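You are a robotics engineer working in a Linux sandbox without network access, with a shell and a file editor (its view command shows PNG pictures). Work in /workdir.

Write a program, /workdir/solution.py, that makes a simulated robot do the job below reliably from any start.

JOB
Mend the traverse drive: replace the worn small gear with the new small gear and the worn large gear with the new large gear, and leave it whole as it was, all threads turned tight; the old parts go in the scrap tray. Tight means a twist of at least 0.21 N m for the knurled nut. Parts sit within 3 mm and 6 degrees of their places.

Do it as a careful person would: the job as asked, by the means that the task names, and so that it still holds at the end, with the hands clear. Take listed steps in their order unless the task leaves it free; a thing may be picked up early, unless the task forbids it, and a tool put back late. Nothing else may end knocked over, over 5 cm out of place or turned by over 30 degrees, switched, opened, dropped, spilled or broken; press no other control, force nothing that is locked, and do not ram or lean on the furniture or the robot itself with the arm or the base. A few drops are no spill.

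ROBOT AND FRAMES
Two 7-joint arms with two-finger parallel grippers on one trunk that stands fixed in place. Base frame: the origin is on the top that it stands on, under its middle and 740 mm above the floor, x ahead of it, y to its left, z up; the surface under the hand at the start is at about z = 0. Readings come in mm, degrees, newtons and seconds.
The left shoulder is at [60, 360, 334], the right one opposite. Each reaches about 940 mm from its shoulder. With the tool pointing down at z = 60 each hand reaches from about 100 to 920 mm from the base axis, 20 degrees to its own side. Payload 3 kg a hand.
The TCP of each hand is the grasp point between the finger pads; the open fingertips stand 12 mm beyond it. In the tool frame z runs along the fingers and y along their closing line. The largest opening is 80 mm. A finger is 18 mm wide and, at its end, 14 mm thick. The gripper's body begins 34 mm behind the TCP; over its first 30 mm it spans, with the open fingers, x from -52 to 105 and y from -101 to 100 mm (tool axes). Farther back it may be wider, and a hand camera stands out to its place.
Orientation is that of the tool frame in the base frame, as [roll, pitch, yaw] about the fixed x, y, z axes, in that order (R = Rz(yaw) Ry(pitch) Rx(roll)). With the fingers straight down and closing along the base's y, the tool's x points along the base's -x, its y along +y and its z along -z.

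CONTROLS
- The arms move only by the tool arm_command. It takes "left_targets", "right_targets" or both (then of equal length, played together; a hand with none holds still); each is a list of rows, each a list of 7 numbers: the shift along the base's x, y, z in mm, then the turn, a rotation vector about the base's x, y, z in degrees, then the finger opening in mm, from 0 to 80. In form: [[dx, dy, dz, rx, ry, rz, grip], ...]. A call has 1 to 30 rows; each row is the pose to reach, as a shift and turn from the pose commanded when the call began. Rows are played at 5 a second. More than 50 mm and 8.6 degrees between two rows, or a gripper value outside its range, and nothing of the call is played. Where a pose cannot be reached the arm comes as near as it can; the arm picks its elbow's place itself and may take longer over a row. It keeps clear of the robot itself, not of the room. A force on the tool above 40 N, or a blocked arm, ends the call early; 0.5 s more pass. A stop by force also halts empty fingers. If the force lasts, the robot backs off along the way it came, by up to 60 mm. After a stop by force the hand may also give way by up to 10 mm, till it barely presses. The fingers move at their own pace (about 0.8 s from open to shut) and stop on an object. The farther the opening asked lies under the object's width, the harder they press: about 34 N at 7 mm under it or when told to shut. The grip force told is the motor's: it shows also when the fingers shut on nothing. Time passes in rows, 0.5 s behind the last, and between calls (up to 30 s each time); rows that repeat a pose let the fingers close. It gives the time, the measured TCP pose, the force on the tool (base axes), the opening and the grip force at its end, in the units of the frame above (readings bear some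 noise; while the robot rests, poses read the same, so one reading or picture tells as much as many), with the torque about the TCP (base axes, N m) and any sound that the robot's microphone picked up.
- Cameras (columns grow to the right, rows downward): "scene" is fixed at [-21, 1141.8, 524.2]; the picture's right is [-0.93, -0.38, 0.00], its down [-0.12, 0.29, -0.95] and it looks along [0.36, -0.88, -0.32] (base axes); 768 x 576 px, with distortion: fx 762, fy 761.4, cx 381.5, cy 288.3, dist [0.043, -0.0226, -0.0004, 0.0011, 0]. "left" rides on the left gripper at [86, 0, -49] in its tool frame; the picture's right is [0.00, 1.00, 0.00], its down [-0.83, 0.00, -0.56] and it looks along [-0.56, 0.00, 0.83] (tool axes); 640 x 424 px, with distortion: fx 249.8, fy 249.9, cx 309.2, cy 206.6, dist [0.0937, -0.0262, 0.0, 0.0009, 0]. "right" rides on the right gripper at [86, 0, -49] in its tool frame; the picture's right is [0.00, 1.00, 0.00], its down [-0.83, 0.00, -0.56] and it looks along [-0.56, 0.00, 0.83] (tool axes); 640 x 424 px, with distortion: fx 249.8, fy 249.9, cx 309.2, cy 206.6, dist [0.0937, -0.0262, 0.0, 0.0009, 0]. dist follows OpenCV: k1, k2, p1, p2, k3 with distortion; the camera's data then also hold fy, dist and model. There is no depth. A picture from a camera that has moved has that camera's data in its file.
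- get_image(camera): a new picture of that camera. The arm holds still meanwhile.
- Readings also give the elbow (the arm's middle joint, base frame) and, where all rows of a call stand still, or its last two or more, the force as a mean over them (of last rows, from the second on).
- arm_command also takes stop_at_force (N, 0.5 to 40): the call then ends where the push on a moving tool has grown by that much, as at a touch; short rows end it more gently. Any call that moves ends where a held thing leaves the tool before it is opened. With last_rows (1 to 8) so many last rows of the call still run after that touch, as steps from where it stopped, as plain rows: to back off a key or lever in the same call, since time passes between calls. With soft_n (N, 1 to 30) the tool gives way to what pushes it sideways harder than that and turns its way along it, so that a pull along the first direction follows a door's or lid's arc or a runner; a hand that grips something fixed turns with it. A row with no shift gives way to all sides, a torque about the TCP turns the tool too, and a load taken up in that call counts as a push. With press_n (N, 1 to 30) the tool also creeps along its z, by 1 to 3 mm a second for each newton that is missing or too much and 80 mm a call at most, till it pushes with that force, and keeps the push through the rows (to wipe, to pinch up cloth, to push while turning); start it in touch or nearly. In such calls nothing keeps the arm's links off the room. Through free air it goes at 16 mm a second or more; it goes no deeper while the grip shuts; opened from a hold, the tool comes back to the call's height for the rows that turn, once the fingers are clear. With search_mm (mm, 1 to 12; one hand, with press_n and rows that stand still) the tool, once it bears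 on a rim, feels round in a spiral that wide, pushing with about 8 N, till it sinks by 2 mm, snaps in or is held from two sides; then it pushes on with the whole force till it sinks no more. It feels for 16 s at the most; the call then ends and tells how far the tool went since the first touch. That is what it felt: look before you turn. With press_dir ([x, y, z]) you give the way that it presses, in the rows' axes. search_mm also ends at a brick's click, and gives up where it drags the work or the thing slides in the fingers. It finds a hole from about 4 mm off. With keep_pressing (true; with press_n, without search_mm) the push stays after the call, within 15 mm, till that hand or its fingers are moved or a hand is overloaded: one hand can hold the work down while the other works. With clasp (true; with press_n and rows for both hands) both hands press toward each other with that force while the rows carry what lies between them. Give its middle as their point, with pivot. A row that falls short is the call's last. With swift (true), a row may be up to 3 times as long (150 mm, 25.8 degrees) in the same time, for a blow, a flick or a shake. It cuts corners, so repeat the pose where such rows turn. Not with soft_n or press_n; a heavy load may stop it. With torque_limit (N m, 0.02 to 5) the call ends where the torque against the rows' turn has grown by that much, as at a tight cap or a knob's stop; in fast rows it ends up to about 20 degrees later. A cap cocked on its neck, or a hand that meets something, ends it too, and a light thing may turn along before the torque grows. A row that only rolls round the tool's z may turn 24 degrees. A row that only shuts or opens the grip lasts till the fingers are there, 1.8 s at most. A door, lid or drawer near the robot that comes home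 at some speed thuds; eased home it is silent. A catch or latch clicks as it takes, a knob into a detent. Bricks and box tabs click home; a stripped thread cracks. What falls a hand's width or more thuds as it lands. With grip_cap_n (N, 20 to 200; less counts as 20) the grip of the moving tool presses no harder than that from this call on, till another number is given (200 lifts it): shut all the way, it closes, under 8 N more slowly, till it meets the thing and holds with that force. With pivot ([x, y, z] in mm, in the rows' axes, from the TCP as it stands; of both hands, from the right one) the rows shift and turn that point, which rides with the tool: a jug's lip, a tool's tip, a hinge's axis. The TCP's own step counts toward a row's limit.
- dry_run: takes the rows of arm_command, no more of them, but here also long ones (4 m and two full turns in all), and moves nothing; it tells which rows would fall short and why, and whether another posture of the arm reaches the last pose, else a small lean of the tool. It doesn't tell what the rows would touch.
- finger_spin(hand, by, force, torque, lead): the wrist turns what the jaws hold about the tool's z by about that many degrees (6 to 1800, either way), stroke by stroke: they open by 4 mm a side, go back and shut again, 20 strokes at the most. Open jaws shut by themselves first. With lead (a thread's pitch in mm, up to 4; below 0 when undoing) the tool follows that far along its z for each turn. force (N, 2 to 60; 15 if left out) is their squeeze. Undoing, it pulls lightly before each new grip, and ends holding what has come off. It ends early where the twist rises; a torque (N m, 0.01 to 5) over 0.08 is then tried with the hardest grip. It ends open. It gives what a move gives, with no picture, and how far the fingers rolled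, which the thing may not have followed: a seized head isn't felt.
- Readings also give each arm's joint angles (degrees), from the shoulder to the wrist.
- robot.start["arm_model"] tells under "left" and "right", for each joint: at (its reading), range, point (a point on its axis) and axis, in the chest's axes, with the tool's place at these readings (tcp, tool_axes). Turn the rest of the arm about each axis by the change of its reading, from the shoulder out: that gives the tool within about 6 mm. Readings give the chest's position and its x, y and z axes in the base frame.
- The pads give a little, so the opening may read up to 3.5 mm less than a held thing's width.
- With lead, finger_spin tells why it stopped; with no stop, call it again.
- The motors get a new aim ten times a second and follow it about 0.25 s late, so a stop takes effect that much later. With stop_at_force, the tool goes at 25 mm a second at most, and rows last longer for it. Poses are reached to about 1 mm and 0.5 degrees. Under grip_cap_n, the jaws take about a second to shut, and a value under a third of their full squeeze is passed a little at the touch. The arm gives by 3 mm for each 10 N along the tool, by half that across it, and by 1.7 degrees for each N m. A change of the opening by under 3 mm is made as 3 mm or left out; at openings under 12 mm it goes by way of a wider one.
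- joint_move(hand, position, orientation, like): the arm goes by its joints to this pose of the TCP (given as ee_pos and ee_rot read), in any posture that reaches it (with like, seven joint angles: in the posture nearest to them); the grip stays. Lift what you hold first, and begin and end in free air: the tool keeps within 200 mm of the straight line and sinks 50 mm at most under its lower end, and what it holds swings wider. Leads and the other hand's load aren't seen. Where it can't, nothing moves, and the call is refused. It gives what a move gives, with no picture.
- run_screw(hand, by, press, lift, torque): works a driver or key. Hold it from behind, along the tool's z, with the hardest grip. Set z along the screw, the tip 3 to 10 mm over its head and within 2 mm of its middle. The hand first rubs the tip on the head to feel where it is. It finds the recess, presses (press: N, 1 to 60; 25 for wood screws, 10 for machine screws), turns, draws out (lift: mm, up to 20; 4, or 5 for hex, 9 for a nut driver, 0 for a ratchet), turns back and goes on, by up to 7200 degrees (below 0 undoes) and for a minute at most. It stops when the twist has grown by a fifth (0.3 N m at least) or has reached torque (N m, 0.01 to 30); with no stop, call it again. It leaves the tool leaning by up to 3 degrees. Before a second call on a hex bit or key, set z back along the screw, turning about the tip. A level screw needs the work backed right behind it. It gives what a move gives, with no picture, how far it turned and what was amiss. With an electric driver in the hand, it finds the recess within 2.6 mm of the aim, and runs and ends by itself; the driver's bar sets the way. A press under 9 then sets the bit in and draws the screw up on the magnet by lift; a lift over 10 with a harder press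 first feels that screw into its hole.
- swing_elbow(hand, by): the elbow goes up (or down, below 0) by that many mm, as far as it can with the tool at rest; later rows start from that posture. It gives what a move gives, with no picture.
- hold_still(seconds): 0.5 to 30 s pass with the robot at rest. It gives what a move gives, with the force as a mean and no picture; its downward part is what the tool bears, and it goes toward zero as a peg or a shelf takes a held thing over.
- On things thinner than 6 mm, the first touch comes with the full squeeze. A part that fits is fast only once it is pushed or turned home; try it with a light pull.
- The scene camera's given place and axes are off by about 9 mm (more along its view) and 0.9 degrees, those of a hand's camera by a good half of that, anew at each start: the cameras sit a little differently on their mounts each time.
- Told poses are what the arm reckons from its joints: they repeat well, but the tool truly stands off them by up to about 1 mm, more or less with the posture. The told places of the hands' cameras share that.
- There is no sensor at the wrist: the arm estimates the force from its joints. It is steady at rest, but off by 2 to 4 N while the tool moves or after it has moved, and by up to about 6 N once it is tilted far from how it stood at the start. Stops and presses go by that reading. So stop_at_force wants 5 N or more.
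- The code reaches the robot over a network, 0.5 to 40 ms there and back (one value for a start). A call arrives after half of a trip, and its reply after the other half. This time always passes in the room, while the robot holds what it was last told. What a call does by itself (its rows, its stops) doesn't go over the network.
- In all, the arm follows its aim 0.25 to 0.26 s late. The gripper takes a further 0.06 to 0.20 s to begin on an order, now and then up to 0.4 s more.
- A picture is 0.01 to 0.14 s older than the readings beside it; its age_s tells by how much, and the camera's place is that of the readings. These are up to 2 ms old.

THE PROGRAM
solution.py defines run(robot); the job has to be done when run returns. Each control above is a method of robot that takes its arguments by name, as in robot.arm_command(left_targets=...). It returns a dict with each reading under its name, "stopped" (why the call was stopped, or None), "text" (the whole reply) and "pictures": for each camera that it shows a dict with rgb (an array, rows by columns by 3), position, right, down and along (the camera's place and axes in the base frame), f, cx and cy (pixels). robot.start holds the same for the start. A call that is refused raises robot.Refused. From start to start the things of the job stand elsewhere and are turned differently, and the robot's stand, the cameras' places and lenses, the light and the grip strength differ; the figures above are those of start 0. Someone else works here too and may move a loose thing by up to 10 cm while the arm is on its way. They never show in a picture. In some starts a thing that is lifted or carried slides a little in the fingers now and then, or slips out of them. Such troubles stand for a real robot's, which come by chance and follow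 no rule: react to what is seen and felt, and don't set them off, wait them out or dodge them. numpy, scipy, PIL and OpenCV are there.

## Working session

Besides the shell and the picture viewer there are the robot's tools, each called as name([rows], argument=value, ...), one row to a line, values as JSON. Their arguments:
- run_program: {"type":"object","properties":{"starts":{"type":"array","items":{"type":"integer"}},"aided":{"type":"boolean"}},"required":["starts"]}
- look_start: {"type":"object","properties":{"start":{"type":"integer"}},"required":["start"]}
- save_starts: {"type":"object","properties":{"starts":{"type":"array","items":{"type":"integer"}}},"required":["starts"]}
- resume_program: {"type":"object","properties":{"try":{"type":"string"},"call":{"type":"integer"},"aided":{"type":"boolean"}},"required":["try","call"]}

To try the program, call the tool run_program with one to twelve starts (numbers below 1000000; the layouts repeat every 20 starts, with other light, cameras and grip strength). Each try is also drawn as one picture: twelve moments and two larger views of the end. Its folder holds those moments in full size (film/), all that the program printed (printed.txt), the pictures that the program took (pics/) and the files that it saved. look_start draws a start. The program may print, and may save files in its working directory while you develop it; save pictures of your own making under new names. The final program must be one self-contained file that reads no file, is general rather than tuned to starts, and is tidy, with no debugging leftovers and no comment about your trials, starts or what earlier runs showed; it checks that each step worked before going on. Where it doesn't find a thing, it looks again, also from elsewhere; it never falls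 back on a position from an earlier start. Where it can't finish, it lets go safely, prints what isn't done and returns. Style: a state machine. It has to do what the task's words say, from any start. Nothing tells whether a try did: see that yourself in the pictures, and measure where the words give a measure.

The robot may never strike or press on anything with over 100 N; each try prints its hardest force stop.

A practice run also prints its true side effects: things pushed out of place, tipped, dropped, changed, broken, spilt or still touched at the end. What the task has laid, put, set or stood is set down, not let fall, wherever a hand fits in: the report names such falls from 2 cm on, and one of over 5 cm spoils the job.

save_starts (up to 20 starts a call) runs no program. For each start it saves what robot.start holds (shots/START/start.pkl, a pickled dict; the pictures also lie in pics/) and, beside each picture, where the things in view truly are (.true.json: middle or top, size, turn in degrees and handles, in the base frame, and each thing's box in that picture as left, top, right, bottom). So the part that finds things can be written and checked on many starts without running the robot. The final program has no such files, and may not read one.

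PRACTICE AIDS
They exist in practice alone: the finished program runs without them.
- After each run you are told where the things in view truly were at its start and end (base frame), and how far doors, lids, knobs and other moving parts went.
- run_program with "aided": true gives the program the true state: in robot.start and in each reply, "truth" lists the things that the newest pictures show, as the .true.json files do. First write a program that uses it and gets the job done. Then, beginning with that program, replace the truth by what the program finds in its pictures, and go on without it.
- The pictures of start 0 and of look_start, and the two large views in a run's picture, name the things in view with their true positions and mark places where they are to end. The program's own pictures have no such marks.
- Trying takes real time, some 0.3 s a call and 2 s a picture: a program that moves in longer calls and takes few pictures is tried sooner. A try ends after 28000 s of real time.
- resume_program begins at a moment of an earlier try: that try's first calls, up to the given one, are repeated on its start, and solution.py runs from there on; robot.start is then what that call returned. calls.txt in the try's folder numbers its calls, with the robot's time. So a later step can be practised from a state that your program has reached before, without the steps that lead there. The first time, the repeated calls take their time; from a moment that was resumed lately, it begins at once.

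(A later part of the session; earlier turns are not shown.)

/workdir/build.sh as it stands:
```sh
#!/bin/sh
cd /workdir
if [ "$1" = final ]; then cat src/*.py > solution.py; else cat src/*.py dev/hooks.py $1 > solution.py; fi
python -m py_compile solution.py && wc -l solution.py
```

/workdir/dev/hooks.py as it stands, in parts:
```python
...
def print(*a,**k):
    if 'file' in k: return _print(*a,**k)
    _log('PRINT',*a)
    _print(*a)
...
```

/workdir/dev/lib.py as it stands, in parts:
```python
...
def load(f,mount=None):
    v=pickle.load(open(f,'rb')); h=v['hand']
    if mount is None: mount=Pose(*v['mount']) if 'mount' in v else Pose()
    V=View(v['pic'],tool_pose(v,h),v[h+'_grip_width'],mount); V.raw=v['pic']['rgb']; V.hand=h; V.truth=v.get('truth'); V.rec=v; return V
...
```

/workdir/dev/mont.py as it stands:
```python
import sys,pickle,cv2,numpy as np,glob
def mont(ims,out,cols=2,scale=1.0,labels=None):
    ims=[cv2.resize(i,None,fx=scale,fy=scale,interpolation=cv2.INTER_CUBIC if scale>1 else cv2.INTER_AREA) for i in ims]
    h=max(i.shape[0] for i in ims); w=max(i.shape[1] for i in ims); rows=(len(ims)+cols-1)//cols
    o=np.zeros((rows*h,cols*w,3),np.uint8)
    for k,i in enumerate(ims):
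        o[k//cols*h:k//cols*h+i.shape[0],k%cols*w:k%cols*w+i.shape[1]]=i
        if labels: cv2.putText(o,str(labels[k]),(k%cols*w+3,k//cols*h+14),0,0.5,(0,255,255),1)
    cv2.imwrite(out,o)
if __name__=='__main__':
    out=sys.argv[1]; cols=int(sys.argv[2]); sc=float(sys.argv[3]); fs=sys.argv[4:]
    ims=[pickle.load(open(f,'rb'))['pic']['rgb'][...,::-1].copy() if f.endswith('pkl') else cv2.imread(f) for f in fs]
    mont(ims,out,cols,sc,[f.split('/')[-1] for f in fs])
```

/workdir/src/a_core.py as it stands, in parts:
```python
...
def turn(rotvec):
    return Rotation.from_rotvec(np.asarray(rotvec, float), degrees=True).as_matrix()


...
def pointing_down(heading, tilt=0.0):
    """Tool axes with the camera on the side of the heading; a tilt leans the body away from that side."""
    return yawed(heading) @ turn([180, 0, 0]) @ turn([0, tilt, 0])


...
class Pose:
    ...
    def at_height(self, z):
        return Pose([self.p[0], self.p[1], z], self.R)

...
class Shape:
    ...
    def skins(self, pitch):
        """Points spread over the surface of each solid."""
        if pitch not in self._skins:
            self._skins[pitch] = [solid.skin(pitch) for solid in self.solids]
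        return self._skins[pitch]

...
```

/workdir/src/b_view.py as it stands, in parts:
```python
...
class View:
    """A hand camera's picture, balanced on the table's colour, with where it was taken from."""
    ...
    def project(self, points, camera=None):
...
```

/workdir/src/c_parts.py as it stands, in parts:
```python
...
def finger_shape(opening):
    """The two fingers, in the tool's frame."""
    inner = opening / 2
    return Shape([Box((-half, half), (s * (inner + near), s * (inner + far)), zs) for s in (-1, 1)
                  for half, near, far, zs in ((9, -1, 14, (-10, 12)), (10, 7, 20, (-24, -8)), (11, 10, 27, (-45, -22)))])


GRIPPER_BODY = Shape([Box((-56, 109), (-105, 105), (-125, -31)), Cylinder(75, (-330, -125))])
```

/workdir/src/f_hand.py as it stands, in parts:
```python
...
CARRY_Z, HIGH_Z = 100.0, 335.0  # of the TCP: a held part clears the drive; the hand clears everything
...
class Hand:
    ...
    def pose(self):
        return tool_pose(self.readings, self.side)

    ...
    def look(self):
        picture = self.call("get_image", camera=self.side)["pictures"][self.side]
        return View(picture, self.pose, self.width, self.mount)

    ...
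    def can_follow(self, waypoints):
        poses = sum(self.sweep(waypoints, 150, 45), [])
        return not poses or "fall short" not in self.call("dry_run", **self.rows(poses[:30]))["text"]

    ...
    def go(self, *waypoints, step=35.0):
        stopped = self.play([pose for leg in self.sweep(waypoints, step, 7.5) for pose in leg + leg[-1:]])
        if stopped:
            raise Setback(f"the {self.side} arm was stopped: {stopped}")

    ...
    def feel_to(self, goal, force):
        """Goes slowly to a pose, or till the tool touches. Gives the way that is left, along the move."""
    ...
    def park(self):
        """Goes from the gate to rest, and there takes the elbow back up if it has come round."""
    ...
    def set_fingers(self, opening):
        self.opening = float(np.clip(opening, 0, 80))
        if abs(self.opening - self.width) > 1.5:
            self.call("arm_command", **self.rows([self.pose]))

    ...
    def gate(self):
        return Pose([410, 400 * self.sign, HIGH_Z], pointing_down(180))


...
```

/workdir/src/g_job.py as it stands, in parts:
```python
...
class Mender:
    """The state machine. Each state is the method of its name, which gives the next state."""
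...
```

```bash
cd /workdir/runs && awk '/STATE FIND new small/{f=1} f' 018_start69/log.txt | grep -v -E "view|sight|hold_s|STATE RECOVER|  part" | cut -c1-330 | sed -n '14,60p'; cat ../dev/lib.py | head -60; cat ../dev/tv.py
```

```text
[700 c228]    arm_co l 18 {'stop_at_force': 8} (189.3,387.5,62.3 h239.9 t42.0) F [1.6, -2.2, -0.8] w 35.0 q [-111, -29, 98, 173, 59, 67, -19] left hand out of reach, approached as far as the arm can: row 6 (row 6: the arm would meet the robot's body; short by 5.0 mm and 0.0 degrees)
[700 c228] PRINT Held up: the left arm fell short.
[704 c230]    arm_co l 8  (189.6,387.3,99.9 h239.9 t42.0) F [2.5, -4.0, -0.6] w 35.0 q [-97, -50, 86, 173, 61, 89, -22]
[704 c230] STATE FIND new small gear
[705 c231]    arm_co l 1  (191.9,386.8,99.7 h240.1 t42.0) F [9.4, -7.9, 0.6] w 59.0 q [-97, -50, 86, 173, 62, 89, -22]
[707 c233]    arm_co l 8  (245.2,422.4,90.1 h209.7 t50.2) F [1.6, -1.7, 0.1] w 60.0 q [-113, -49, 103, 154, 45, 86, -34]
[707 c234] STATE PICK_UP new small gear
[709 c235]    arm_co l 1  (245.1,422.3,90.0 h209.7 t50.2) F [1.7, -1.8, 0.1] w 35.0 q [-113, -49, 103, 154, 45, 86, -34]
[709 c236]   dry short left hand would fall short: row 2, 3, 4 (row 2: the arm would meet the robot's body; short by 10.0 mm and 5.0 degrees; no clear posture reaches the last pose fr
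[709 c237]   dry short left hand would fall short: row 3, 4, 5 (row 3: the arm would meet the robot's body; short by 24.0 mm and 0.0 degrees; no clear posture reaches the last pose fr
[709 c238]   dry short left hand would fall short: row 3, 4, 5 (row 3: the arm would meet the robot's body; short by 0.0 mm and 9.0 degrees; no clear posture reaches the last pose fro
[709 c239]   dry short left hand would fall short: row 8, 9, 10 (row 8: the arm would meet the robot's body; short by 62.0 mm and 0.0 degrees; no clear posture reaches the last pose f
[709 c240]   dry short left hand would fall short: row 2, 3, 4 (row 2: the arm would meet the robot's body; short by 11.0 mm and 6.0 degrees; no clear posture reaches the last pose fr
[712 c242]    arm_co l 10  (189.7,387.7,71.4 h240.2 t51.7) F [4.2, -2.9, -2.1] w 35.0 q [-119, -46, 104, 166, 60, 88, -27]
[712 c243]   fit v41 3 (190.0,388.5,0.1 h0.0 t0.0) -> (189.6,388.3,0.1 h0.0 t0.0) d [-0.46, -0.17, -0.0] r [0.0, 0.0, 0.0] s 0.92
[713 c244]    arm_co l 2  (190.5,388.8,71.5 h239.8 t52.0) F [4.5, -3.7, -1.6] w 35.0 q [-120, -46, 105, 165, 60, 88, -27]
[714 c245]    arm_co l 2  (189.4,388.2,71.5 h239.8 t51.9) F [4.4, -3.8, -1.6] w 35.0 q [-120, -46, 105, 166, 60, 88, -27]
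[715 c246]    arm_co l 19 {'stop_at_force': 8} (189.4,388.2,71.5 h239.8 t51.9) F [4.3, -3.8, -1.6] w 35.0 q [-120, -46, 105, 166, 60, 88, -27] left hand out of reach, approached as far as the arm can: row 2 (row 2: the arm would meet the robot's body; short by 4.0 mm and 0.0 degrees)
[715 c246] PRINT Held up: the left arm fell short.
[717 c248]    arm_co l 6  (189.4,388.2,71.5 h239.8 t51.9) F [4.3, -3.8, -1.6] w 35.0 q [-120, -46, 105, 166, 60, 88, -27] left hand out of reach, approached as far as the arm can: row 1 (row 1: the arm would meet the robot's body; short by 6.0 mm and 0.0 degrees)
[717 c248] PRINT Held up: the left arm fell short.
[719 c250]    arm_co l 6  (189.3,388.2,71.5 h239.8 t51.9) F [4.3, -3.7, -1.6] w 35.0 q [-120, -46, 105, 166, 60, 88, -27] left hand out of reach, approached as far as the arm can: row 1 (row 1: the arm would meet the robot's body; short by 6.0 mm and 0.0 degrees)
[719 c250] PRINT Held up: the left arm fell short.
[722 c252]    arm_co l 6  (189.4,388.2,71.5 h239.8 t51.9) F [4.3, -3.8, -1.6] w 35.0 q [-120, -46, 105, 166, 60, 88, -27] left hand out of reach, approached as far as the arm can: row 1 (row 1: the arm would meet the robot's body; short by 6.0 mm and 0.0 degrees)
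[722 c252] PRINT Held up: the left arm fell short.
[724 c254]    arm_co l 6  (189.4,388.2,71.5 h239.8 t51.9) F [4.3, -3.8, -1.5] w 35.0 q [-120, -46, 105, 166, 60, 88, -27] left hand out of reach, approached as far as the arm can: row 1 (row 1: the arm would meet the robot's body; short by 6.0 mm and 0.0 degrees)
[724 c254] PRINT Held up: the left arm fell short.
[726 c256]    arm_co l 6  (189.4,388.2,71.5 h239.8 t51.9) F [4.3, -3.8, -1.5] w 35.0 q [-120, -46, 105, 166, 60, 88, -27] left hand out of reach, approached as far as the arm can: row 1 (row 1: the arm would meet the robot's body; short by 6.0 mm and 0.0 degrees)
[726 c256] PRINT Held up: the left arm fell short.
[728 c258]    arm_co l 6  (189.3,388.2,71.5 h239.8 t51.9) F [4.4, -3.7, -1.6] w 35.0 q [-120, -46, 105, 166, 60, 88, -27] left hand out of reach, approached as far as the arm can: row 1 (row 1: the arm would meet the robot's body; short by 6.0 mm and 0.0 degrees)
[728 c258] PRINT Held up: the left arm fell short.
[730 c260]    arm_co l 6  (189.4,388.2,71.5 h239.8 t51.9) F [4.2, -3.7, -1.5] w 35.0 q [-120, -46, 105, 166, 60, 88, -27] left hand out of reach, approached as far as the arm can: row 1 (row 1: the arm would meet the robot's body; short by 6.0 mm and 0.0 degrees)
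[730 c260] PRINT Held up: the left arm fell short.
[733 c262]    arm_co l 6  (189.4,388.2,71.5 h239.8 t51.9) F [4.3, -3.7, -1.6] w 35.0 q [-120, -46, 105, 166, 60, 88, -27] left hand out of reach, approached as far as the arm can: row 1 (row 1: the arm would meet the robot's body; short by 6.0 mm and 0.0 degrees)
[733 c262] PRINT Held up: the left arm fell short.
[735 c264]    arm_co l 6  (189.3,388.2,71.5 h239.8 t51.9) F [4.2, -3.7, -1.6] w 35.0 q [-120, -46, 105, 166, 60, 88, -27] left hand out of reach, approached as far as the arm can: row 1 (row 1: the arm would meet the robot's body; short by 6.0 mm and 0.0 degrees)
[735 c264] PRINT Held up: the left arm fell short.
[735 c264] STATE GIVE_UP new small gear
[737 c266]    arm_co l 6  (189.3,388.2,71.5 h239.8 t51.9) F [4.3, -3.8, -1.5] w 35.0 q [-120, -46, 105, 166, 60, 88, -27] left hand out of reach, approached as far as the arm can: row 1 (row 1: the arm would meet the robot's body; short by 6.0 mm and 0.0 degrees)
[737 c267]   dry short left hand would fall short: row 1 (row 1: the arm would meet the robot's body; short by 28.0 mm and 0.0 degrees; another posture of the arm reaches the last pos
[737 c268]   dry short left hand would fall short: row 1, 2, 3, 4, 5 (row 1: the arm would meet the robot's body; short by 28.0 mm and 0.0 degrees; another posture of the arm reaches 
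[737 c269]   dry short left hand would fall short: row 1 (row 1: the arm would meet the robot's body; short by 28.0 mm and 0.0 degrees; another posture of the arm reaches the last pos
[737 c270]   dry short left hand would fall short: row 1, 2, 3, 4, 5, 6, 7 (row 1: the arm would meet the robot's body; short by 28.0 mm and 0.0 degrees; another posture of the arm re
[737 c271]   dry short left hand would fall short: row 1 (row 1: the arm would meet the robot's body; short by 14.0 mm and 0.0 degrees; another posture of the arm reaches the last pos
[738 c272]    arm_co l 21  (188.9,388.4,81.8 h239.8 t51.9) F [3.4, -2.5, -2.9] w 35.0 q [-117, -46, 101, 166, 58, 89, -26] left hand out of reach, approached as far as the arm can: row 1 (row 1: the arm would meet the robot's body; short by 22.0 mm and 0.0 degrees)
[738 c272] PRINT Not done: the new small gear is not fitted.
[738 c272] PRINT Not done: the new large gear is not fitted.
import sys,pickle,glob,time
for _f in sorted(glob.glob('/workdir/src/*.py')): exec(compile(open(_f).read(),_f,'exec'))
sys.path.insert(0,'/workdir/dev'); from mont import mont
def load(f,mount=None):
    v=pickle.load(open(f,'rb')); h=v['hand']
    if mount is None: mount=Pose(*v['mount']) if 'mount' in v else Pose()
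    V=View(v['pic'],tool_pose(v,h),v[h+'_grip_width'],mount); V.raw=v['pic']['rgb']; V.hand=h; V.truth=v.get('truth'); V.rec=v; return V
def draw(V,items,sc=2,mask=False):
    im=cv2.resize(V.raw[...,::-1].copy(),None,fx=sc,fy=sc,interpolation=cv2.INTER_CUBIC)
    for shape,pose in items:
        P=Trace(V,shape,pose).pixels if shape.edges else V.project(pose(np.vstack([p.points for p in shape.patches])))
        for p in P: cv2.circle(im,tuple(np.round((p+.5)*sc-.5).astype(int)),1,(0,255,0),-1)
    if mask:
        cs,_=cv2.findContours(cv2.resize(V.hidden,None,fx=sc,fy=sc),cv2.RETR_LIST,cv2.CHAIN_APPROX_SIMPLE); cv2.drawContours(im,cs,-1,(255,0,255),1)
    return im
def P(p): return None if p is None else f"({p.p[0]:.1f},{p.p[1]:.1f},{p.p[2]:.1f} y{p.yaw:.1f} t{p.tilt:.1f})"
import sys,pickle,glob
d,n=sys.argv[1],sys.argv[2]; last=None
for f in sorted(glob.glob(f'/workdir/runs/{d}/v*.pkl')):
    r=pickle.load(open(f,'rb'))
    t=[(t['centre'],t['tilt']) for t in r['truth'] or [] if t['name']==n and 'centre' in t]
    if t and t!=last: print(f[-8:-4],r['state'],r['part'],t); last=t
```

```bash
cd /workdir && ls runs/018_start68/pics | sed -n 44,52p; python dev/mont.py /tmp/m.png 2 1 $(ls runs/018_start68/pics/*.png | sed -n 51,54p) 2>&1 | tail -1; ls runs/018_start68/pics/*.png | wc -l; python dev/tv.py runs/018_start68 'small gear' | tail -5
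```

```text
112_left.png
115_left.json
115_left.png
124_left.json
124_left.png
134_right.json
134_right.png
144_right.json
144_right.png
111
```

```bash
cd /workdir && python dev/tv.py 018_start68 'small gear' | tail -5; cat > /tmp/a.py <<'E'
exec(open('/workdir/dev/lib.py').read())
ims=[load(f'/workdir/runs/018_start68/v{n:03d}.pkl').raw[...,::-1] for n in (48,49)]
cv2.imwrite('/tmp/m.png',np.hstack(ims))
E
python /tmp/a.py; cat dev/mont.py
```

```text
v001 SURVEY None [([141.0, 177.0, 12.0], 0)]
v047 PICK_UP new small gear [([141.0, 177.0, 42.0], 0)]
v048 FIND None [([195.0, 89.0, 15.0], 132)]
import sys,pickle,cv2,numpy as np,glob
def mont(ims,out,cols=2,scale=1.0,labels=None):
    ims=[cv2.resize(i,None,fx=scale,fy=scale,interpolation=cv2.INTER_CUBIC if scale>1 else cv2.INTER_AREA) for i in ims]
    h=max(i.shape[0] for i in ims); w=max(i.shape[1] for i in ims); rows=(len(ims)+cols-1)//cols
    o=np.zeros((rows*h,cols*w,3),np.uint8)
    for k,i in enumerate(ims):
        o[k//cols*h:k//cols*h+i.shape[0],k%cols*w:k%cols*w+i.shape[1]]=i
        if labels: cv2.putText(o,str(labels[k]),(k%cols*w+3,k//cols*h+14),0,0.5,(0,255,255),1)
    cv2.imwrite(out,o)
if __name__=='__main__':
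    out=sys.argv[1]; cols=int(sys.argv[2]); sc=float(sys.argv[3]); fs=sys.argv[4:]
    ims=[pickle.load(open(f,'rb'))['pic']['rgb'][...,::-1].copy() if f.endswith('pkl') else cv2.imread(f) for f in fs]
    mont(ims,out,cols,sc,[f.split('/')[-1] for f in fs])
```

View /tmp/m.png

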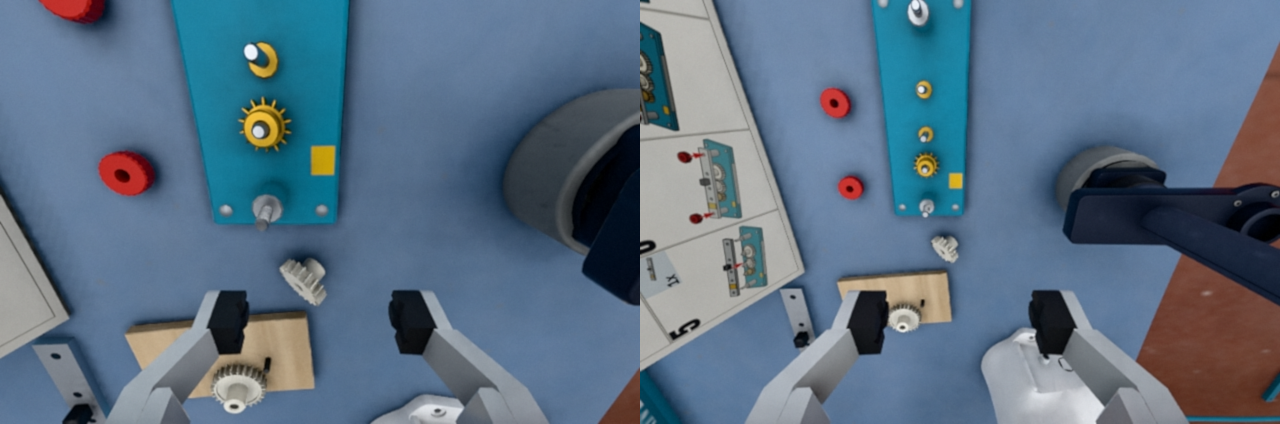

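```bash
cd /workdir && grep -v "dry short" runs/016_start49/log.txt | awk '/STATE PICK_UP new small/{f=1} f' | cut -c1-200 | head -14; cat > dev/x_hull.py <<'E'

def run(robot):
    m=Mender(robot); L,R=m.hands
    for h in m.hands: h.go(h.pose.at_height(HIGH_Z))
    R.go(R.gate()); 
    L.go(L.gate())
    # pictures of the left hand by the right camera
    L.go(Pose([470,120,400],pointing_down(180)))
    R.go(Pose([420,-230,400],pointing_down(270,60)))
    for hd in (180,135,90,45,0):
        L.go(Pose([470,120,400],pointing_down(hd))); R.look()
    L.go(Pose([470,120,400],pointing_down(135)))
    L.go(Pose([470,120,440],pointing_down(180)))
    L.go(Pose([470,120,480],turn([-70,0,0])@pointing_down(180))); R.look()
    L.go(Pose([470,120,480],pointing_down(180)))
    R.go(R.gate()); R.park()
    L.go(L.gate()); L.set_fingers(35)
    def probe(at,R_,label):
        top=Pose([*at,130],R_)
        if not L.can_follow([top,top.at_height(15)]): print(label,'no reach'); return
        L.go(top); L.feel_to(top.at_height(8),6); p=L.pose
        print(label,'n',(-p.R[2]).round(3).tolist(),'z %.1f'%p.p[2],'F',L.readings['left_wrist_force'],'M',L.readings['left_moment'])
        L.go(top)
    at=(430,470)
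    for t in (0,30,45,55,65,75):
        try: probe(at,pointing_down(180+15,t),f'tilt {t}')
        except Setback as e: print(t,e)
    L.go(Pose([*at,150],pointing_down(195,0)))
    at=(560,470)
    for t in (-15,-25,-35,-45):
        try: probe(at,pointing_down(180+15,t),f'tilt {t}')
        except Setback as e: print(t,e)
    for way in (30,60,90,120,150):
        for t in (25,40):
            try: probe(at,pointing_down(195,0)@turn(t*np.array([np.sin(np.radians(way)),np.cos(np.radians(way)),0])),f'way {way} tilt {t}')
            except Setback as e: print(t,e)
E
./build.sh dev/x_hull.py; python - <<'E'
import json,glob
for s in range(20):
    t=json.load(open(glob.glob(f'/workdir/shots/{s}/pics/*scene.true.json')[0])) if glob.glob(f'/workdir/shots/{s}/pics/*scene.true.json') else None
    if s==0: print(type(t), str(t)[:600])
E
```

```text
[662 c331] STATE PICK_UP new small gear
[664 c332]    arm_co r 1  (255.1,341.0,105.8 h150.2 t50.0) F [-0.8, -0.6, 2.3] w 35.4 q [-88, -58, 140, 81, 88, 80, 52]
[665 c333]    swing_ r 0 {'by': 200} (255.3,341.0,106.0 h150.1 t50.0) F [-1.0, -0.6, 1.6] w 35.4 q [-96, -53, 153, 81, 79, 73, 53] right hand out of reach, approached as far as the arm can: row 1
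[666 c339]    swing_ r 0 {'by': 200} (255.0,341.0,105.9 h150.1 t50.0) F [-1.2, 0.3, 1.5] w 35.4 q [-101, -51, 160, 81, 74, 69, 53] right hand out of reach, approached as far as the arm can: row 1
[667 c345]    swing_ r 0 {'by': 200} (254.9,341.0,105.8 h150.1 t50.0) F [-1.2, 0.3, 1.5] w 35.4 q [-101, -52, 160, 81, 74, 69, 53] right hand out of reach, approached as far as the arm can: row 1
[668 c351]    swing_ r 0 {'by': 200} (254.9,341.0,105.8 h150.1 t50.0) F [-1.0, 0.3, 1.6] w 35.4 q [-101, -52, 160, 81, 74, 69, 53] right hand out of reach, approached as far as the arm can: row 1
[669 c357]    swing_ r 0 {'by': 200} (254.9,341.0,105.8 h150.1 t50.0) F [-0.9, 0.1, 1.6] w 35.4 q [-101, -52, 160, 81, 74, 69, 53] right hand out of reach, approached as far as the arm can: row 1
[670 c363]    swing_ r 0 {'by': 200} (254.9,341.0,105.8 h150.1 t50.0) F [-1.1, 0.2, 1.7] w 35.4 q [-101, -52, 160, 81, 74, 70, 53] right hand out of reach, approached as far as the arm can: row 1
[671 c369]    swing_ r 0 {'by': 200} (254.9,341.0,105.8 h150.1 t50.0) F [-1.0, 0.2, 1.6] w 35.4 q [-101, -52, 160, 81, 74, 70, 53] right hand out of reach, approached as far as the arm can: row 1
[672 c375]    swing_ r 0 {'by': 200} (254.9,341.0,105.8 h150.1 t50.0) F [-1.0, 0.5, 1.5] w 35.4 q [-101, -52, 160, 81, 74, 70, 53] right hand out of reach, approached as far as the arm can: row 1
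[674 c381]    swing_ r 0 {'by': 200} (254.9,341.0,105.8 h150.1 t50.0) F [-1.2, 0.1, 1.5] w 35.4 q [-101, -52, 160, 81, 74, 69, 53] right hand out of reach, approached as far as the arm can: row 1
[675 c387]    swing_ r 0 {'by': 200} (254.9,341.0,105.8 h150.1 t50.0) F [-1.1, 0.2, 1.5] w 35.4 q [-101, -52, 160, 81, 74, 69, 53] right hand out of reach, approached as far as the arm can: row 1
[676 c393]    swing_ r 0 {'by': 200} (254.9,341.0,105.8 h150.1 t50.0) F [-1.1, 0.1, 1.5] w 35.4 q [-101, -52, 160, 81, 74, 70, 53] right hand out of reach, approached as far as the arm can: row 1
[677 c399]    swing_ r 0 {'by': 200} (254.9,341.0,105.8 h150.1 t50.0) F [-0.9, 0.5, 1.4] w 35.4 q [-101, -52, 160, 81, 74, 70, 53] right hand out of reach, approached as far as the arm can: row 1
1675 solution.py
<class 'dict'> {'time_s': 0.0, 'things': [{'name': 'brass pinion', 'centre': [270.0, 116.0, 30.0], 'size': [32.0, 31.0, 24.0], 'yaw': -90.0, 'tilt': 0, 'foot_top_z': [18.0, 42.0], 'box': [460, 369, 474, 382]}, {'name': 'small gear', 'centre': [376.0, 230.0, 12.0], 'size': [43.0, 43.0, 24.0], 'yaw': 133.0, 'tilt': 0, 'foot_top_z': [0.0, 24.0], 'box': [354, 389, 385, 414]}, {'name': 'large gear', 'centre': [364.0, 324.0, 24.0], 'size': [56.0, 55.0, 24.0], 'yaw': 175.0, 'tilt': 0, 'foot_top_z': [12.0, 36.0], 'box': [329, 412, 370, 441]}, {'name': 'shaft bridge', 'centre': [270.0, 70.0, 57.0], 'size': [220.0, 32
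```

```bash
cd /workdir && python - <<'E'
import json,glob
for s in range(20):
    seen={}
    for f in glob.glob(f'/workdir/shots/{s}/pics/*.true.json'):
        for t in json.load(open(f))['things']:
            if 'centre' in t: seen[t['name']]=t
    print(s,[(n[:7],[int(v) for v in seen[n]['centre'][:2]],int(seen[n]['yaw'])) for n in ('shaft bridge','small gear','large gear','spares board','leaflet') if n in seen])
E
```

```text
0 [('shaft b', [270, 70], -90), ('small g', [376, 230], 133), ('large g', [364, 324], 175), ('spares ', [280, 330], -103), ('leaflet', [619, -70], -105)]
1 [('shaft b', [220, 70], -90), ('small g', [342, 283], -32), ('large g', [126, 193], 8), ('spares ', [349, 370], -68), ('leaflet', [547, 34], -99)]
2 [('shaft b', [270, -30], -90), ('small g', [357, -59], -141), ('large g', [284, 199], -172), ('spares ', [274, 285], -115), ('leaflet', [552, -92], -93)]
3 [('shaft b', [220, 20], -90), ('small g', [125, 217], -49), ('large g', [255, 260], 73), ('spares ', [384, 284], -53), ('leaflet', [489, -79], -87)]
4 [('shaft b', [320, 20], -90), ('small g', [249, 124], -116), ('large g', [364, 432], -37), ('spares ', [280, 355], -92), ('leaflet', [690, -2], -94)]
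5 [('shaft b', [220, 20], -90), ('small g', [261, 174], -137), ('leaflet', [504, 36], -82)]
6 [('shaft b', [320, -30], -90), ('small g', [234, 256], -49), ('large g', [462, 76], 170), ('spares ', [370, 250], -90), ('leaflet', [637, -76], -93)]
7 [('shaft b', [320, 70], -90), ('small g', [238, 268], 166), ('large g', [369, 294], 1), ('leaflet', [603, 4], -83)]
8 [('shaft b', [220, -80], -90), ('small g', [141, 177], -33), ('large g', [266, 225], 100), ('leaflet', [515, -67], -89)]
9 [('shaft b', [320, 70], -90), ('large g', [405, 191], 147), ('spares ', [261, 322], -84), ('leaflet', [615, 83], -78)]
10 [('shaft b', [220, 20], -90), ('small g', [350, 158], -54), ('large g', [123, 46], 45), ('spares ', [270, 300], -90), ('leaflet', [584, -24], -86)]
11 [('shaft b', [270, 20], -90), ('small g', [220, 345], -114), ('large g', [421, 210], 81), ('spares ', [234, 334], -73), ('leaflet', [597, -126], -73)]
12 [('shaft b', [270, 70], -90), ('small g', [355, 77], 88), ('large g', [236, 302], -77), ('spares ', [321, 309], -95), ('leaflet', [676, 165], -89)]
13 [('shaft b', [270, -30], -90), ('small g', [347, 96], -43), ('large g', [436, 132], -132), ('leaflet', [538, -186], -87)]
14 [('shaft b', [320, 20], -90), ('small g', [477, 194], 111), ('large g', [378, 184], 40), ('spares ', [370, 300], -90), ('leaflet', [624, 25], -91)]
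15 [('shaft b', [270, 20], -90), ('small g', [256, 316], 121), ('large g', [178, 121], 42), ('spares ', [304, 287], -69), ('leaflet', [662, 71], -92)]
16 [('shaft b', [320, 70], -90), ('small g', [460, 116], -146), ('large g', [397, 454], -105), ('spares ', [405, 380], -82), ('leaflet', [667, 31], -70)]
17 [('shaft b', [270, -80], -90), ('spares ', [320, 200], -90), ('leaflet', [640, 37], -83)]
18 [('shaft b', [320, 70], -90), ('small g', [420, 388], -157), ('large g', [229, 299], 72), ('spares ', [396, 366], -110), ('leaflet', [661, 40], -69)]
19 [('shaft b', [320, -30], -90), ('small g', [248, 86], -125), ('large g', [347, 333], -71), ('spares ', [331, 298], -89), ('leaflet', [694, -101], -89)]
```

run_program(starts=[2], aided=true)

```text
start 2: the program ran to its end; ended at 295 s after 140 calls; force stops 0; side effects: none; picture: runs/019_start2/film.png
truly, at the start (base frame, mm): brass pinion middle [270.0, 16.0, 30.0], turned -90.0 degrees; small gear middle [357.0, -59.0, 12.0], turned -141.0 degrees; large gear middle [284.0, 199.0, 18.0], turned -172.0 degrees; shaft bridge middle [270.0, -30.0, 57.0], turned -90.0 degrees; knurled nut middle [270.0, 64.0, 59.0], turned -90.0 degrees; knurled nut middle [270.0, -124.0, 59.0], turned -90.0 degrees; worn small gear middle [270.0, -18.0, 30.0], turned -90.0 degrees; worn large gear middle [270.0, -65.0, 30.0], turned -90.0 degrees; scrap tray top [320.0, -370.0, 4.0], turned -90.0 degrees; leaflet middle [552.0, -92.0, 133.0], turned -93.0 degrees; spares board middle [274.0, 285.0, 12.0], turned -115.0 degrees; scrap tray middle [320.0, -370.0, 18.0], turned -90.0 degrees
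truly, at the end (base frame, mm): brass pinion middle [270.0, 16.0, 30.0], turned -90.0 degrees; small gear middle [357.0, -59.0, 12.0], turned -141.0 degrees; large gear middle [284.0, 199.0, 18.0], turned -172.0 degrees; shaft bridge middle [270.0, -30.0, 57.0], turned -90.0 degrees; knurled nut middle [270.0, 64.0, 59.0], turned -90.0 degrees; knurled nut middle [270.0, -124.0, 59.0], turned -90.0 degrees; worn small gear middle [270.0, -18.0, 30.0], turned -90.0 degrees; worn large gear middle [270.0, -65.0, 30.0], turned -90.0 degrees; scrap tray top [320.0, -370.0, 4.0], turned -90.0 degrees; spares board middle [274.0, 285.0, 12.0], turned -115.0 degrees
tilt 0 n [-0.005, -0.002, 1.0] z 12.9 F [0.6, -2.9, 2.3] M [0.36, 0.11, -0.01]
tilt 30 n [-0.498, 0.002, 0.867] z 15.4 F [-1.0, -1.9, -0.7] M [0.11, 0.24, -0.25]
tilt 45 n [-0.707, 0.001, 0.707] z 15.4 F [-0.6, -1.6, 0.7] M [0.12, 0.01, -0.04]
tilt 55 n [-0.818, -0.002, 0.575] z 17.1 F [-0.7, -3.3, 0.3] M [0.15, -0.02, -0.15]
tilt 65 n [-0.906, 0.001, 0.424] z 28.6 F [0.7, -3.0, -1.3] M [0.16, 0.21, -0.12]
tilt 75 n [-0.966, -0.002, 0.259] z 39.1 F [0.4, -2.7, 0.4] M [0.15, 0.17, -0.19]
tilt -15 n [0.257, 0.003, 0.966] z 14.9 F [-2.3, 0.0, 0.4] M [0.21, -0.24, -0.1]
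tilt -25 n [0.426, -0.0, 0.905] z 15.6 F [0.8, 0.6, 0.9] M [-0.24, 0.28, -0.13]
-35 the left arm fell short
tilt -45 no reach
way 30 tilt 25 n [-0.367, 0.206, 0.907] z 21.8 F [-0.8, -1.0, 0.8] M [0.16, 0.03, 0.05]
way 30 tilt 40 n [-0.561, 0.321, 0.763] z 25.4 F [0.0, -3.4, 1.8] M [0.62, 0.05, -0.02]
way 60 tilt 25 n [-0.215, 0.363, 0.907] z 25.5 F [0.9, -1.2, 1.2] M [0.15, 0.46, 0.01]
way 60 tilt 40 n [-0.322, 0.556, 0.766] z 30.6 F [0.5, -0.3, 0.2] M [0.16, 0.24, -0.15]
way 90 tilt 25 n [-0.003, 0.419, 0.908] z 25.4 F [-1.5, -0.9, 1.7] M [0.33, -0.01, 0.12]
way 90 tilt 40 n [0.002, 0.636, 0.772] z 33.4 F [-0.4, 1.0, 2.1] M [0.15, 0.23, 0.03]
way 120 tilt 25 n [0.215, 0.366, 0.906] z 25.5 F [0.1, 1.3, 0.3] M [-0.11, 0.15, 0.02]
way 120 tilt 40 n [0.321, 0.555, 0.767] z 30.7 F [-0.3, -0.1, 0.9] M [0.22, 0.11, -0.04]
way 150 tilt 25 n [0.362, 0.211, 0.908] z 22.0 F [0.0, 0.6, 1.5] M [0.04, 0.14, 0.1]
way 150 tilt 40 n [0.558, 0.316, 0.767] z 25.4 F [0.2, 2.1, 1.6] M [-0.11, 0.27, -0.27]
```

```bash
cd /workdir && python dev/mont.py /tmp/m.png 2 1 runs/019_start2/v00*.pkl; grep -E "fall short|out of reach" runs/019_start2/log.txt | cut -c1-330
```

```text
[15 c9]    arm_co l 7  (469.9,120.6,400.3 h162.3 t0.1) F [0.3, 0.8, -0.9] w 80.0 q [13, -15, 15, 125, 4, 70, 9] left hand out of reach, approached as far as the arm can: row 3 (row 3: the arm would meet the other arm; short by 0.0 mm and 5.0 degrees)
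[16 c11]    arm_co l 11  (469.9,120.6,400.3 h162.5 t0.1) F [0.3, 0.9, -0.8] w 80.0 q [13, -15, 15, 125, 4, 70, 9] left hand out of reach, approached as far as the arm can: row 1 (row 1: the arm would meet the other arm; short by 0.0 mm and 7.0 degrees)
[17 c13]    arm_co l 17  (469.9,120.6,400.3 h162.5 t0.1) F [0.3, 0.9, -1.0] w 80.0 q [13, -15, 15, 125, 4, 70, 9] left hand out of reach, approached as far as the arm can: row 1 (row 1: the arm would meet the other arm; short by 0.0 mm and 7.0 degrees)
[18 c15]    arm_co l 23  (469.9,120.6,400.3 h162.5 t0.1) F [0.3, 1.0, -1.0] w 80.0 q [13, -15, 15, 125, 4, 70, 9] left hand out of reach, approached as far as the arm can: row 1 (row 1: the arm would meet the other arm; short by 0.0 mm and 7.0 degrees)
[18 c17]    arm_co l 5  (469.9,120.6,400.3 h162.5 t0.1) F [0.3, 0.9, -0.9] w 80.0 q [13, -15, 15, 125, 4, 70, 9] left hand out of reach, approached as far as the arm can: row 1 (row 1: the arm would meet the other arm; short by 0.0 mm and 7.0 degrees)
[32 c24]    swing_ r 0 {'by': 200} (230.5,-700.1,334.8 h160.2 t0.4) F [-0.1, -1.2, -1.5] w 80.0 q [-44, -31, -17, 147, -10, 62, -35] right hand out of reach, approached as far as the arm can: row 1
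[159 c78]    arm_co l 30 {'stop_at_force': 6} (560.9,470.2,68.2 h194.9 t34.8) F [-1.1, 2.0, 1.0] w 35.0 q [-6, 29, -4, 148, 1, -32, 3] left hand out of reach, approached as far as the arm can: row 26 (row 26: joint 6 at its end (1 is at the shoulder); short by 3.0 mm and 0.0 degrees)
[159 c79]   dry short left hand would fall short: row 1, 2 (row 1: joint 6 at its end (1 is at the shoulder); short by 57.0 mm and 10.0 degrees; another posture of the arm reaches th
```

View /tmp/m.png

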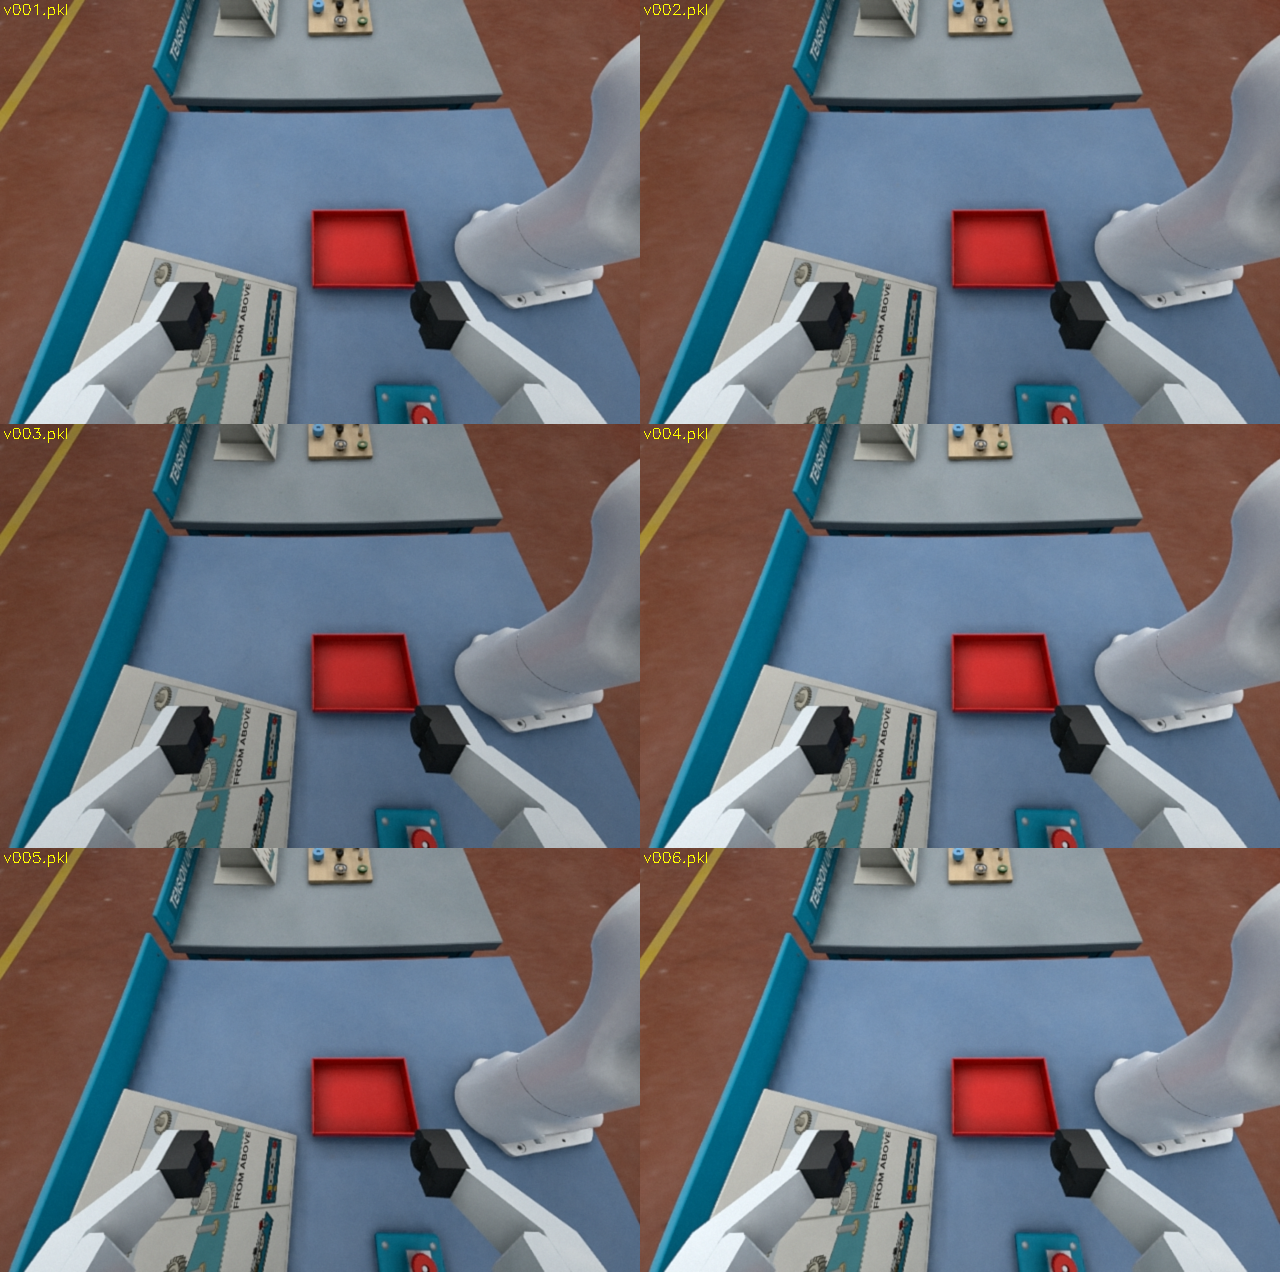

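```bash
cd /workdir && cat > dev/x_hull.py <<'E'

def run(robot):
    m=Mender(robot); L,R=m.hands
    for h in m.hands: h.go(h.pose.at_height(HIGH_Z))
    R.go(R.gate()); R.park(); L.go(L.gate()); L.set_fingers(36)
    n=0
    def shot():
        nonlocal n
        r=robot.get_image(camera='scene'); n+=1
        _pk.dump(dict(pic=r['pictures']['scene'],tool=(L.pose.p,L.pose.R),w=L.width),open(f's{n}.pkl','wb'))
    for hd in (200,155,110,65):
        L.go(Pose([230,680,260],pointing_down(hd))); shot()
    L.go(Pose([300,700,330],pointing_down(115)))
    L.go(Pose([300,760,380],pointing_down(115,70))); shot()
    L.go(Pose([300,760,380],pointing_down(115,100))); shot()
E
./build.sh dev/x_hull.py
```

```text
1654 solution.py
```

run_program(starts=[2])

```text
start 2: the program ran to its end; ended at 28 s after 21 calls; force stops 0; side effects: none; picture: runs/020_start2/film.png
truly, at the start (base frame, mm): brass pinion middle [270.0, 16.0, 30.0], turned -90.0 degrees; small gear middle [357.0, -59.0, 12.0], turned -141.0 degrees; large gear middle [284.0, 199.0, 18.0], turned -172.0 degrees; shaft bridge middle [270.0, -30.0, 57.0], turned -90.0 degrees; knurled nut middle [270.0, 64.0, 59.0], turned -90.0 degrees; knurled nut middle [270.0, -124.0, 59.0], turned -90.0 degrees; worn small gear middle [270.0, -18.0, 30.0], turned -90.0 degrees; worn large gear middle [270.0, -65.0, 30.0], turned -90.0 degrees; scrap tray top [320.0, -370.0, 4.0], turned -90.0 degrees; leaflet middle [552.0, -92.0, 133.0], turned -93.0 degrees; spares board middle [274.0, 285.0, 12.0], turned -115.0 degrees; scrap tray middle [320.0, -370.0, 18.0], turned -90.0 degrees
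truly, at the end (base frame, mm): brass pinion middle [270.0, 16.0, 30.0], turned -90.0 degrees; small gear middle [357.0, -59.0, 12.0], turned -141.0 degrees; large gear middle [284.0, 199.0, 18.0], turned -172.0 degrees; shaft bridge middle [270.0, -30.0, 57.0], turned -90.0 degrees; knurled nut middle [270.0, 64.0, 59.0], turned -90.0 degrees; knurled nut middle [270.0, -124.0, 59.0], turned -90.0 degrees; worn small gear middle [270.0, -18.0, 30.0], turned -90.0 degrees; worn large gear middle [270.0, -65.0, 30.0], turned -90.0 degrees; scrap tray top [320.0, -370.0, 4.0], turned -90.0 degrees
```

```bash
cd /workdir && cat > dev/hull.py <<'E'
exec(open('/workdir/dev/lib.py').read())
M=eval(sys.argv[1]) if len(sys.argv)>1 else GRIPPER_BODY
ims=[]
for n in range(1,7):
    r=pickle.load(open(f'/workdir/runs/020_start2/s{n}.pkl','rb')); tool=Pose(*r['tool'])
    V=View(r['pic'],tool,r['w'],Pose()); c=V.project(tool([20,0,-90]))
    im=cv2.resize(r['pic']['rgb'][...,::-1].copy(),None,fx=1.5,fy=1.5,interpolation=cv2.INTER_CUBIC)
    for sh,col in ((M,(0,255,0)),(finger_shape(r['w']),(0,255,255))):
        for sk in sh.skins(25.):
            cv2.polylines(im,[cv2.convexHull(np.round(V.project(tool(sk))*1.5).astype(np.int32))],True,col,1)
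    im=cv2.copyMakeBorder(im,400,400,400,400,0); x,y=(c*1.5+400).astype(int)
    ims.append(im[y-280:y+280,x-280:x+280])
mont(ims,'/tmp/m.png',3)
E
python dev/hull.py
```

```text
Traceback (most recent call last):
  File "/workdir/dev/hull.py", line 13, in <module>
    mont(ims,'/tmp/m.png',3)
    ~~~~^^^^^^^^^^^^^^^^^^^^
  File "/workdir/dev/mont.py", line 3, in mont
    ims=[cv2.resize(i,None,fx=scale,fy=scale,interpolation=cv2.INTER_CUBIC if scale>1 else cv2.INTER_AREA) for i in ims]
         ~~~~~~~~~~^^^^^^^^^^^^^^^^^^^^^^^^^^^^^^^^^^^^^^^^^^^^^^^^^^^^^^^^^^^^^^^^^^^^^^^^^^^^^^^^^^^^^^^
cv2.error: OpenCV(4.12.0) /io/opencv/modules/imgproc/src/resize.cpp:4208: error: (-215:Assertion failed) !ssize.empty() in function 'resize'
```

View /tmp/m.png

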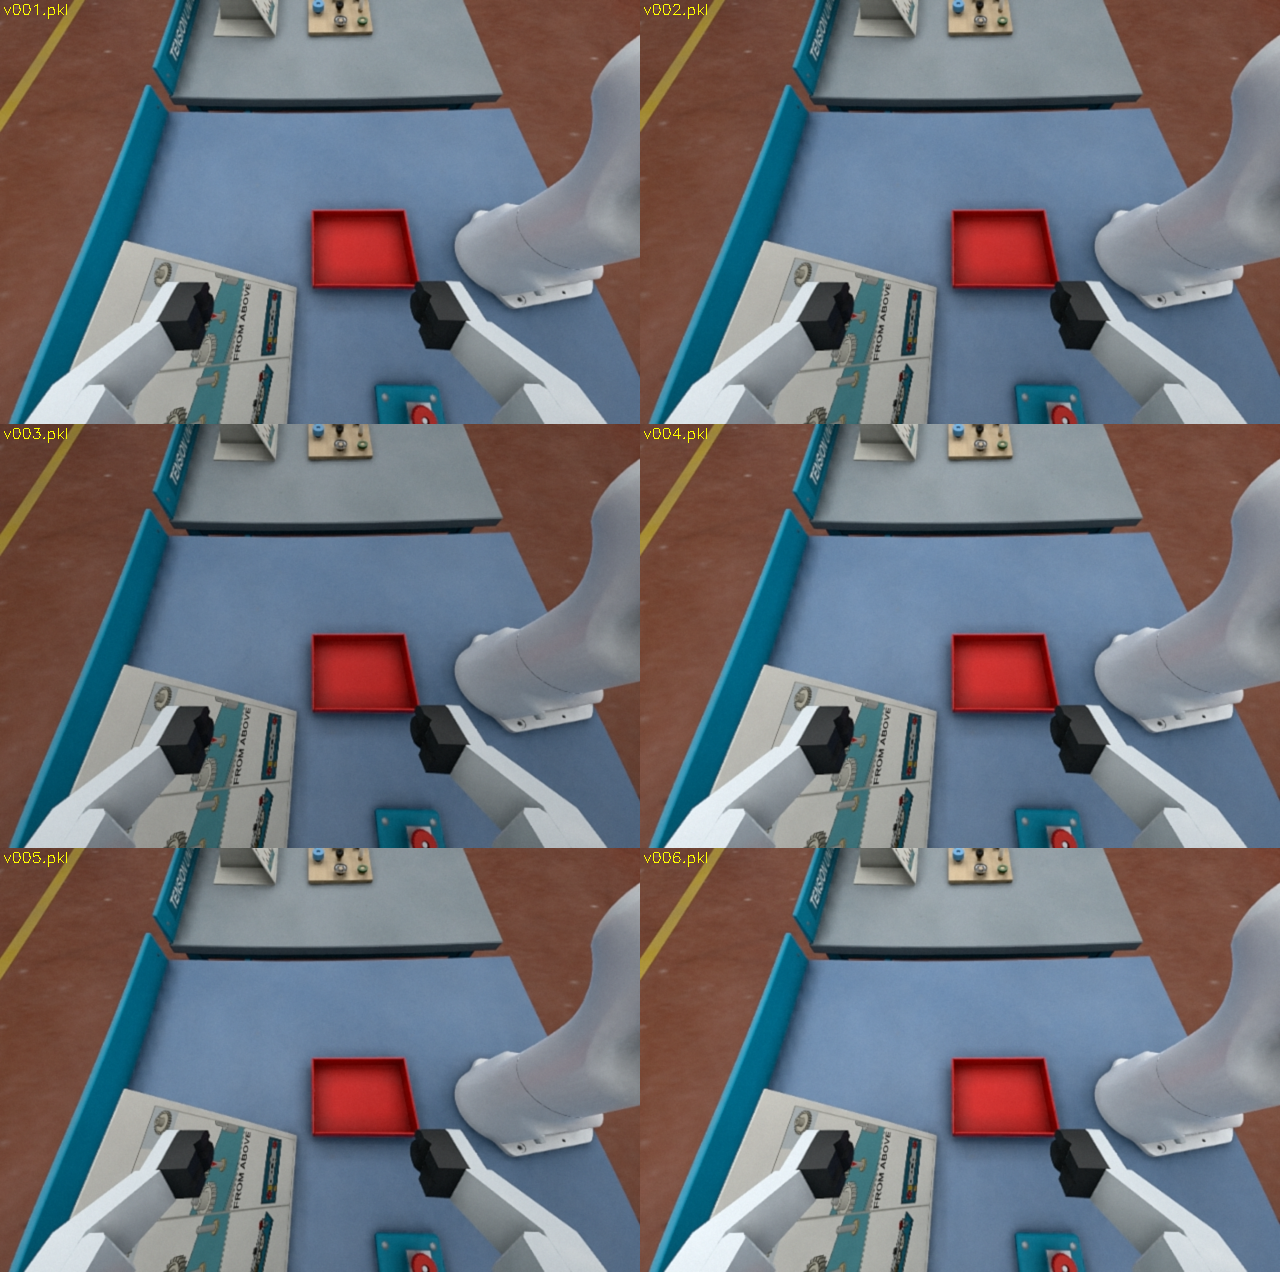

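```bash
cd /workdir && sed -i 's/x,y=(c\*1.5+400).astype(int)/x,y=np.clip(c*1.5+400,680,[1552-280,1264-280]).astype(int); print(c)/' dev/hull.py && sed -i "s#mont(ims,'/tmp/m.png',3)#mont(ims,'/tmp/m.png',3,0.8)#" dev/hull.py && python dev/hull.py
```

```text
[-259.80861316  367.84983731]
[-272.58193383  367.42711551]
[-278.02151591  358.05772788]
[-273.43910612  345.35111711]
[-310.72348099  239.87256927]
[-255.1184186   251.67417369]
```

```bash
cd /workdir && python - <<'E'
import pickle,json
r=pickle.load(open('runs/020_start2/s1.pkl','rb'))['pic']; print({k:v for k,v in r.items() if k!='rgb'})
for s in range(8):
    d=pickle.load(open(f'shots/{s}/start.pkl','rb'))['pictures']['scene']; print(s,d['position'],d['along'])
E
```

```text
{'position': array([  20. ,  -34.9, 1000.8]), 'right': array([-0.053 , -0.9986,  0.    ]), 'down': array([-0.9326,  0.0495, -0.3574]), 'along': array([ 0.3569, -0.0189, -0.934 ]), 'f': 583.1, 'cx': 381.5, 'cy': 288.3, 'fy': 582.7, 'dist': array([ 0.043 , -0.0226, -0.0004,  0.0011,  0.    ]), 'model': 'radial', 'age_s': 0.054}
0 [ -21.  1141.8  524.2] [ 0.3568 -0.8786 -0.3174]
1 [-513.7 -482.4  478.7] [ 0.696   0.6315 -0.3418]
2 [  20.   -34.9 1000.8] [ 0.3569 -0.0189 -0.934 ]
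3 [-1.010e+02 -5.000e-01  8.743e+02] [ 0.3466 -0.0026 -0.938 ]
4 [  90.3 -819.7  410.4] [ 0.3696  0.8675 -0.333 ]
5 [-412.7  438.9  520.1] [ 0.7436 -0.5396 -0.3948]
6 [183.3 747.6 415.4] [ 0.1878 -0.9114 -0.3663]
7 [ -21.8  135.2 1056.3] [ 0.3207 -0.0781 -0.9439]
```

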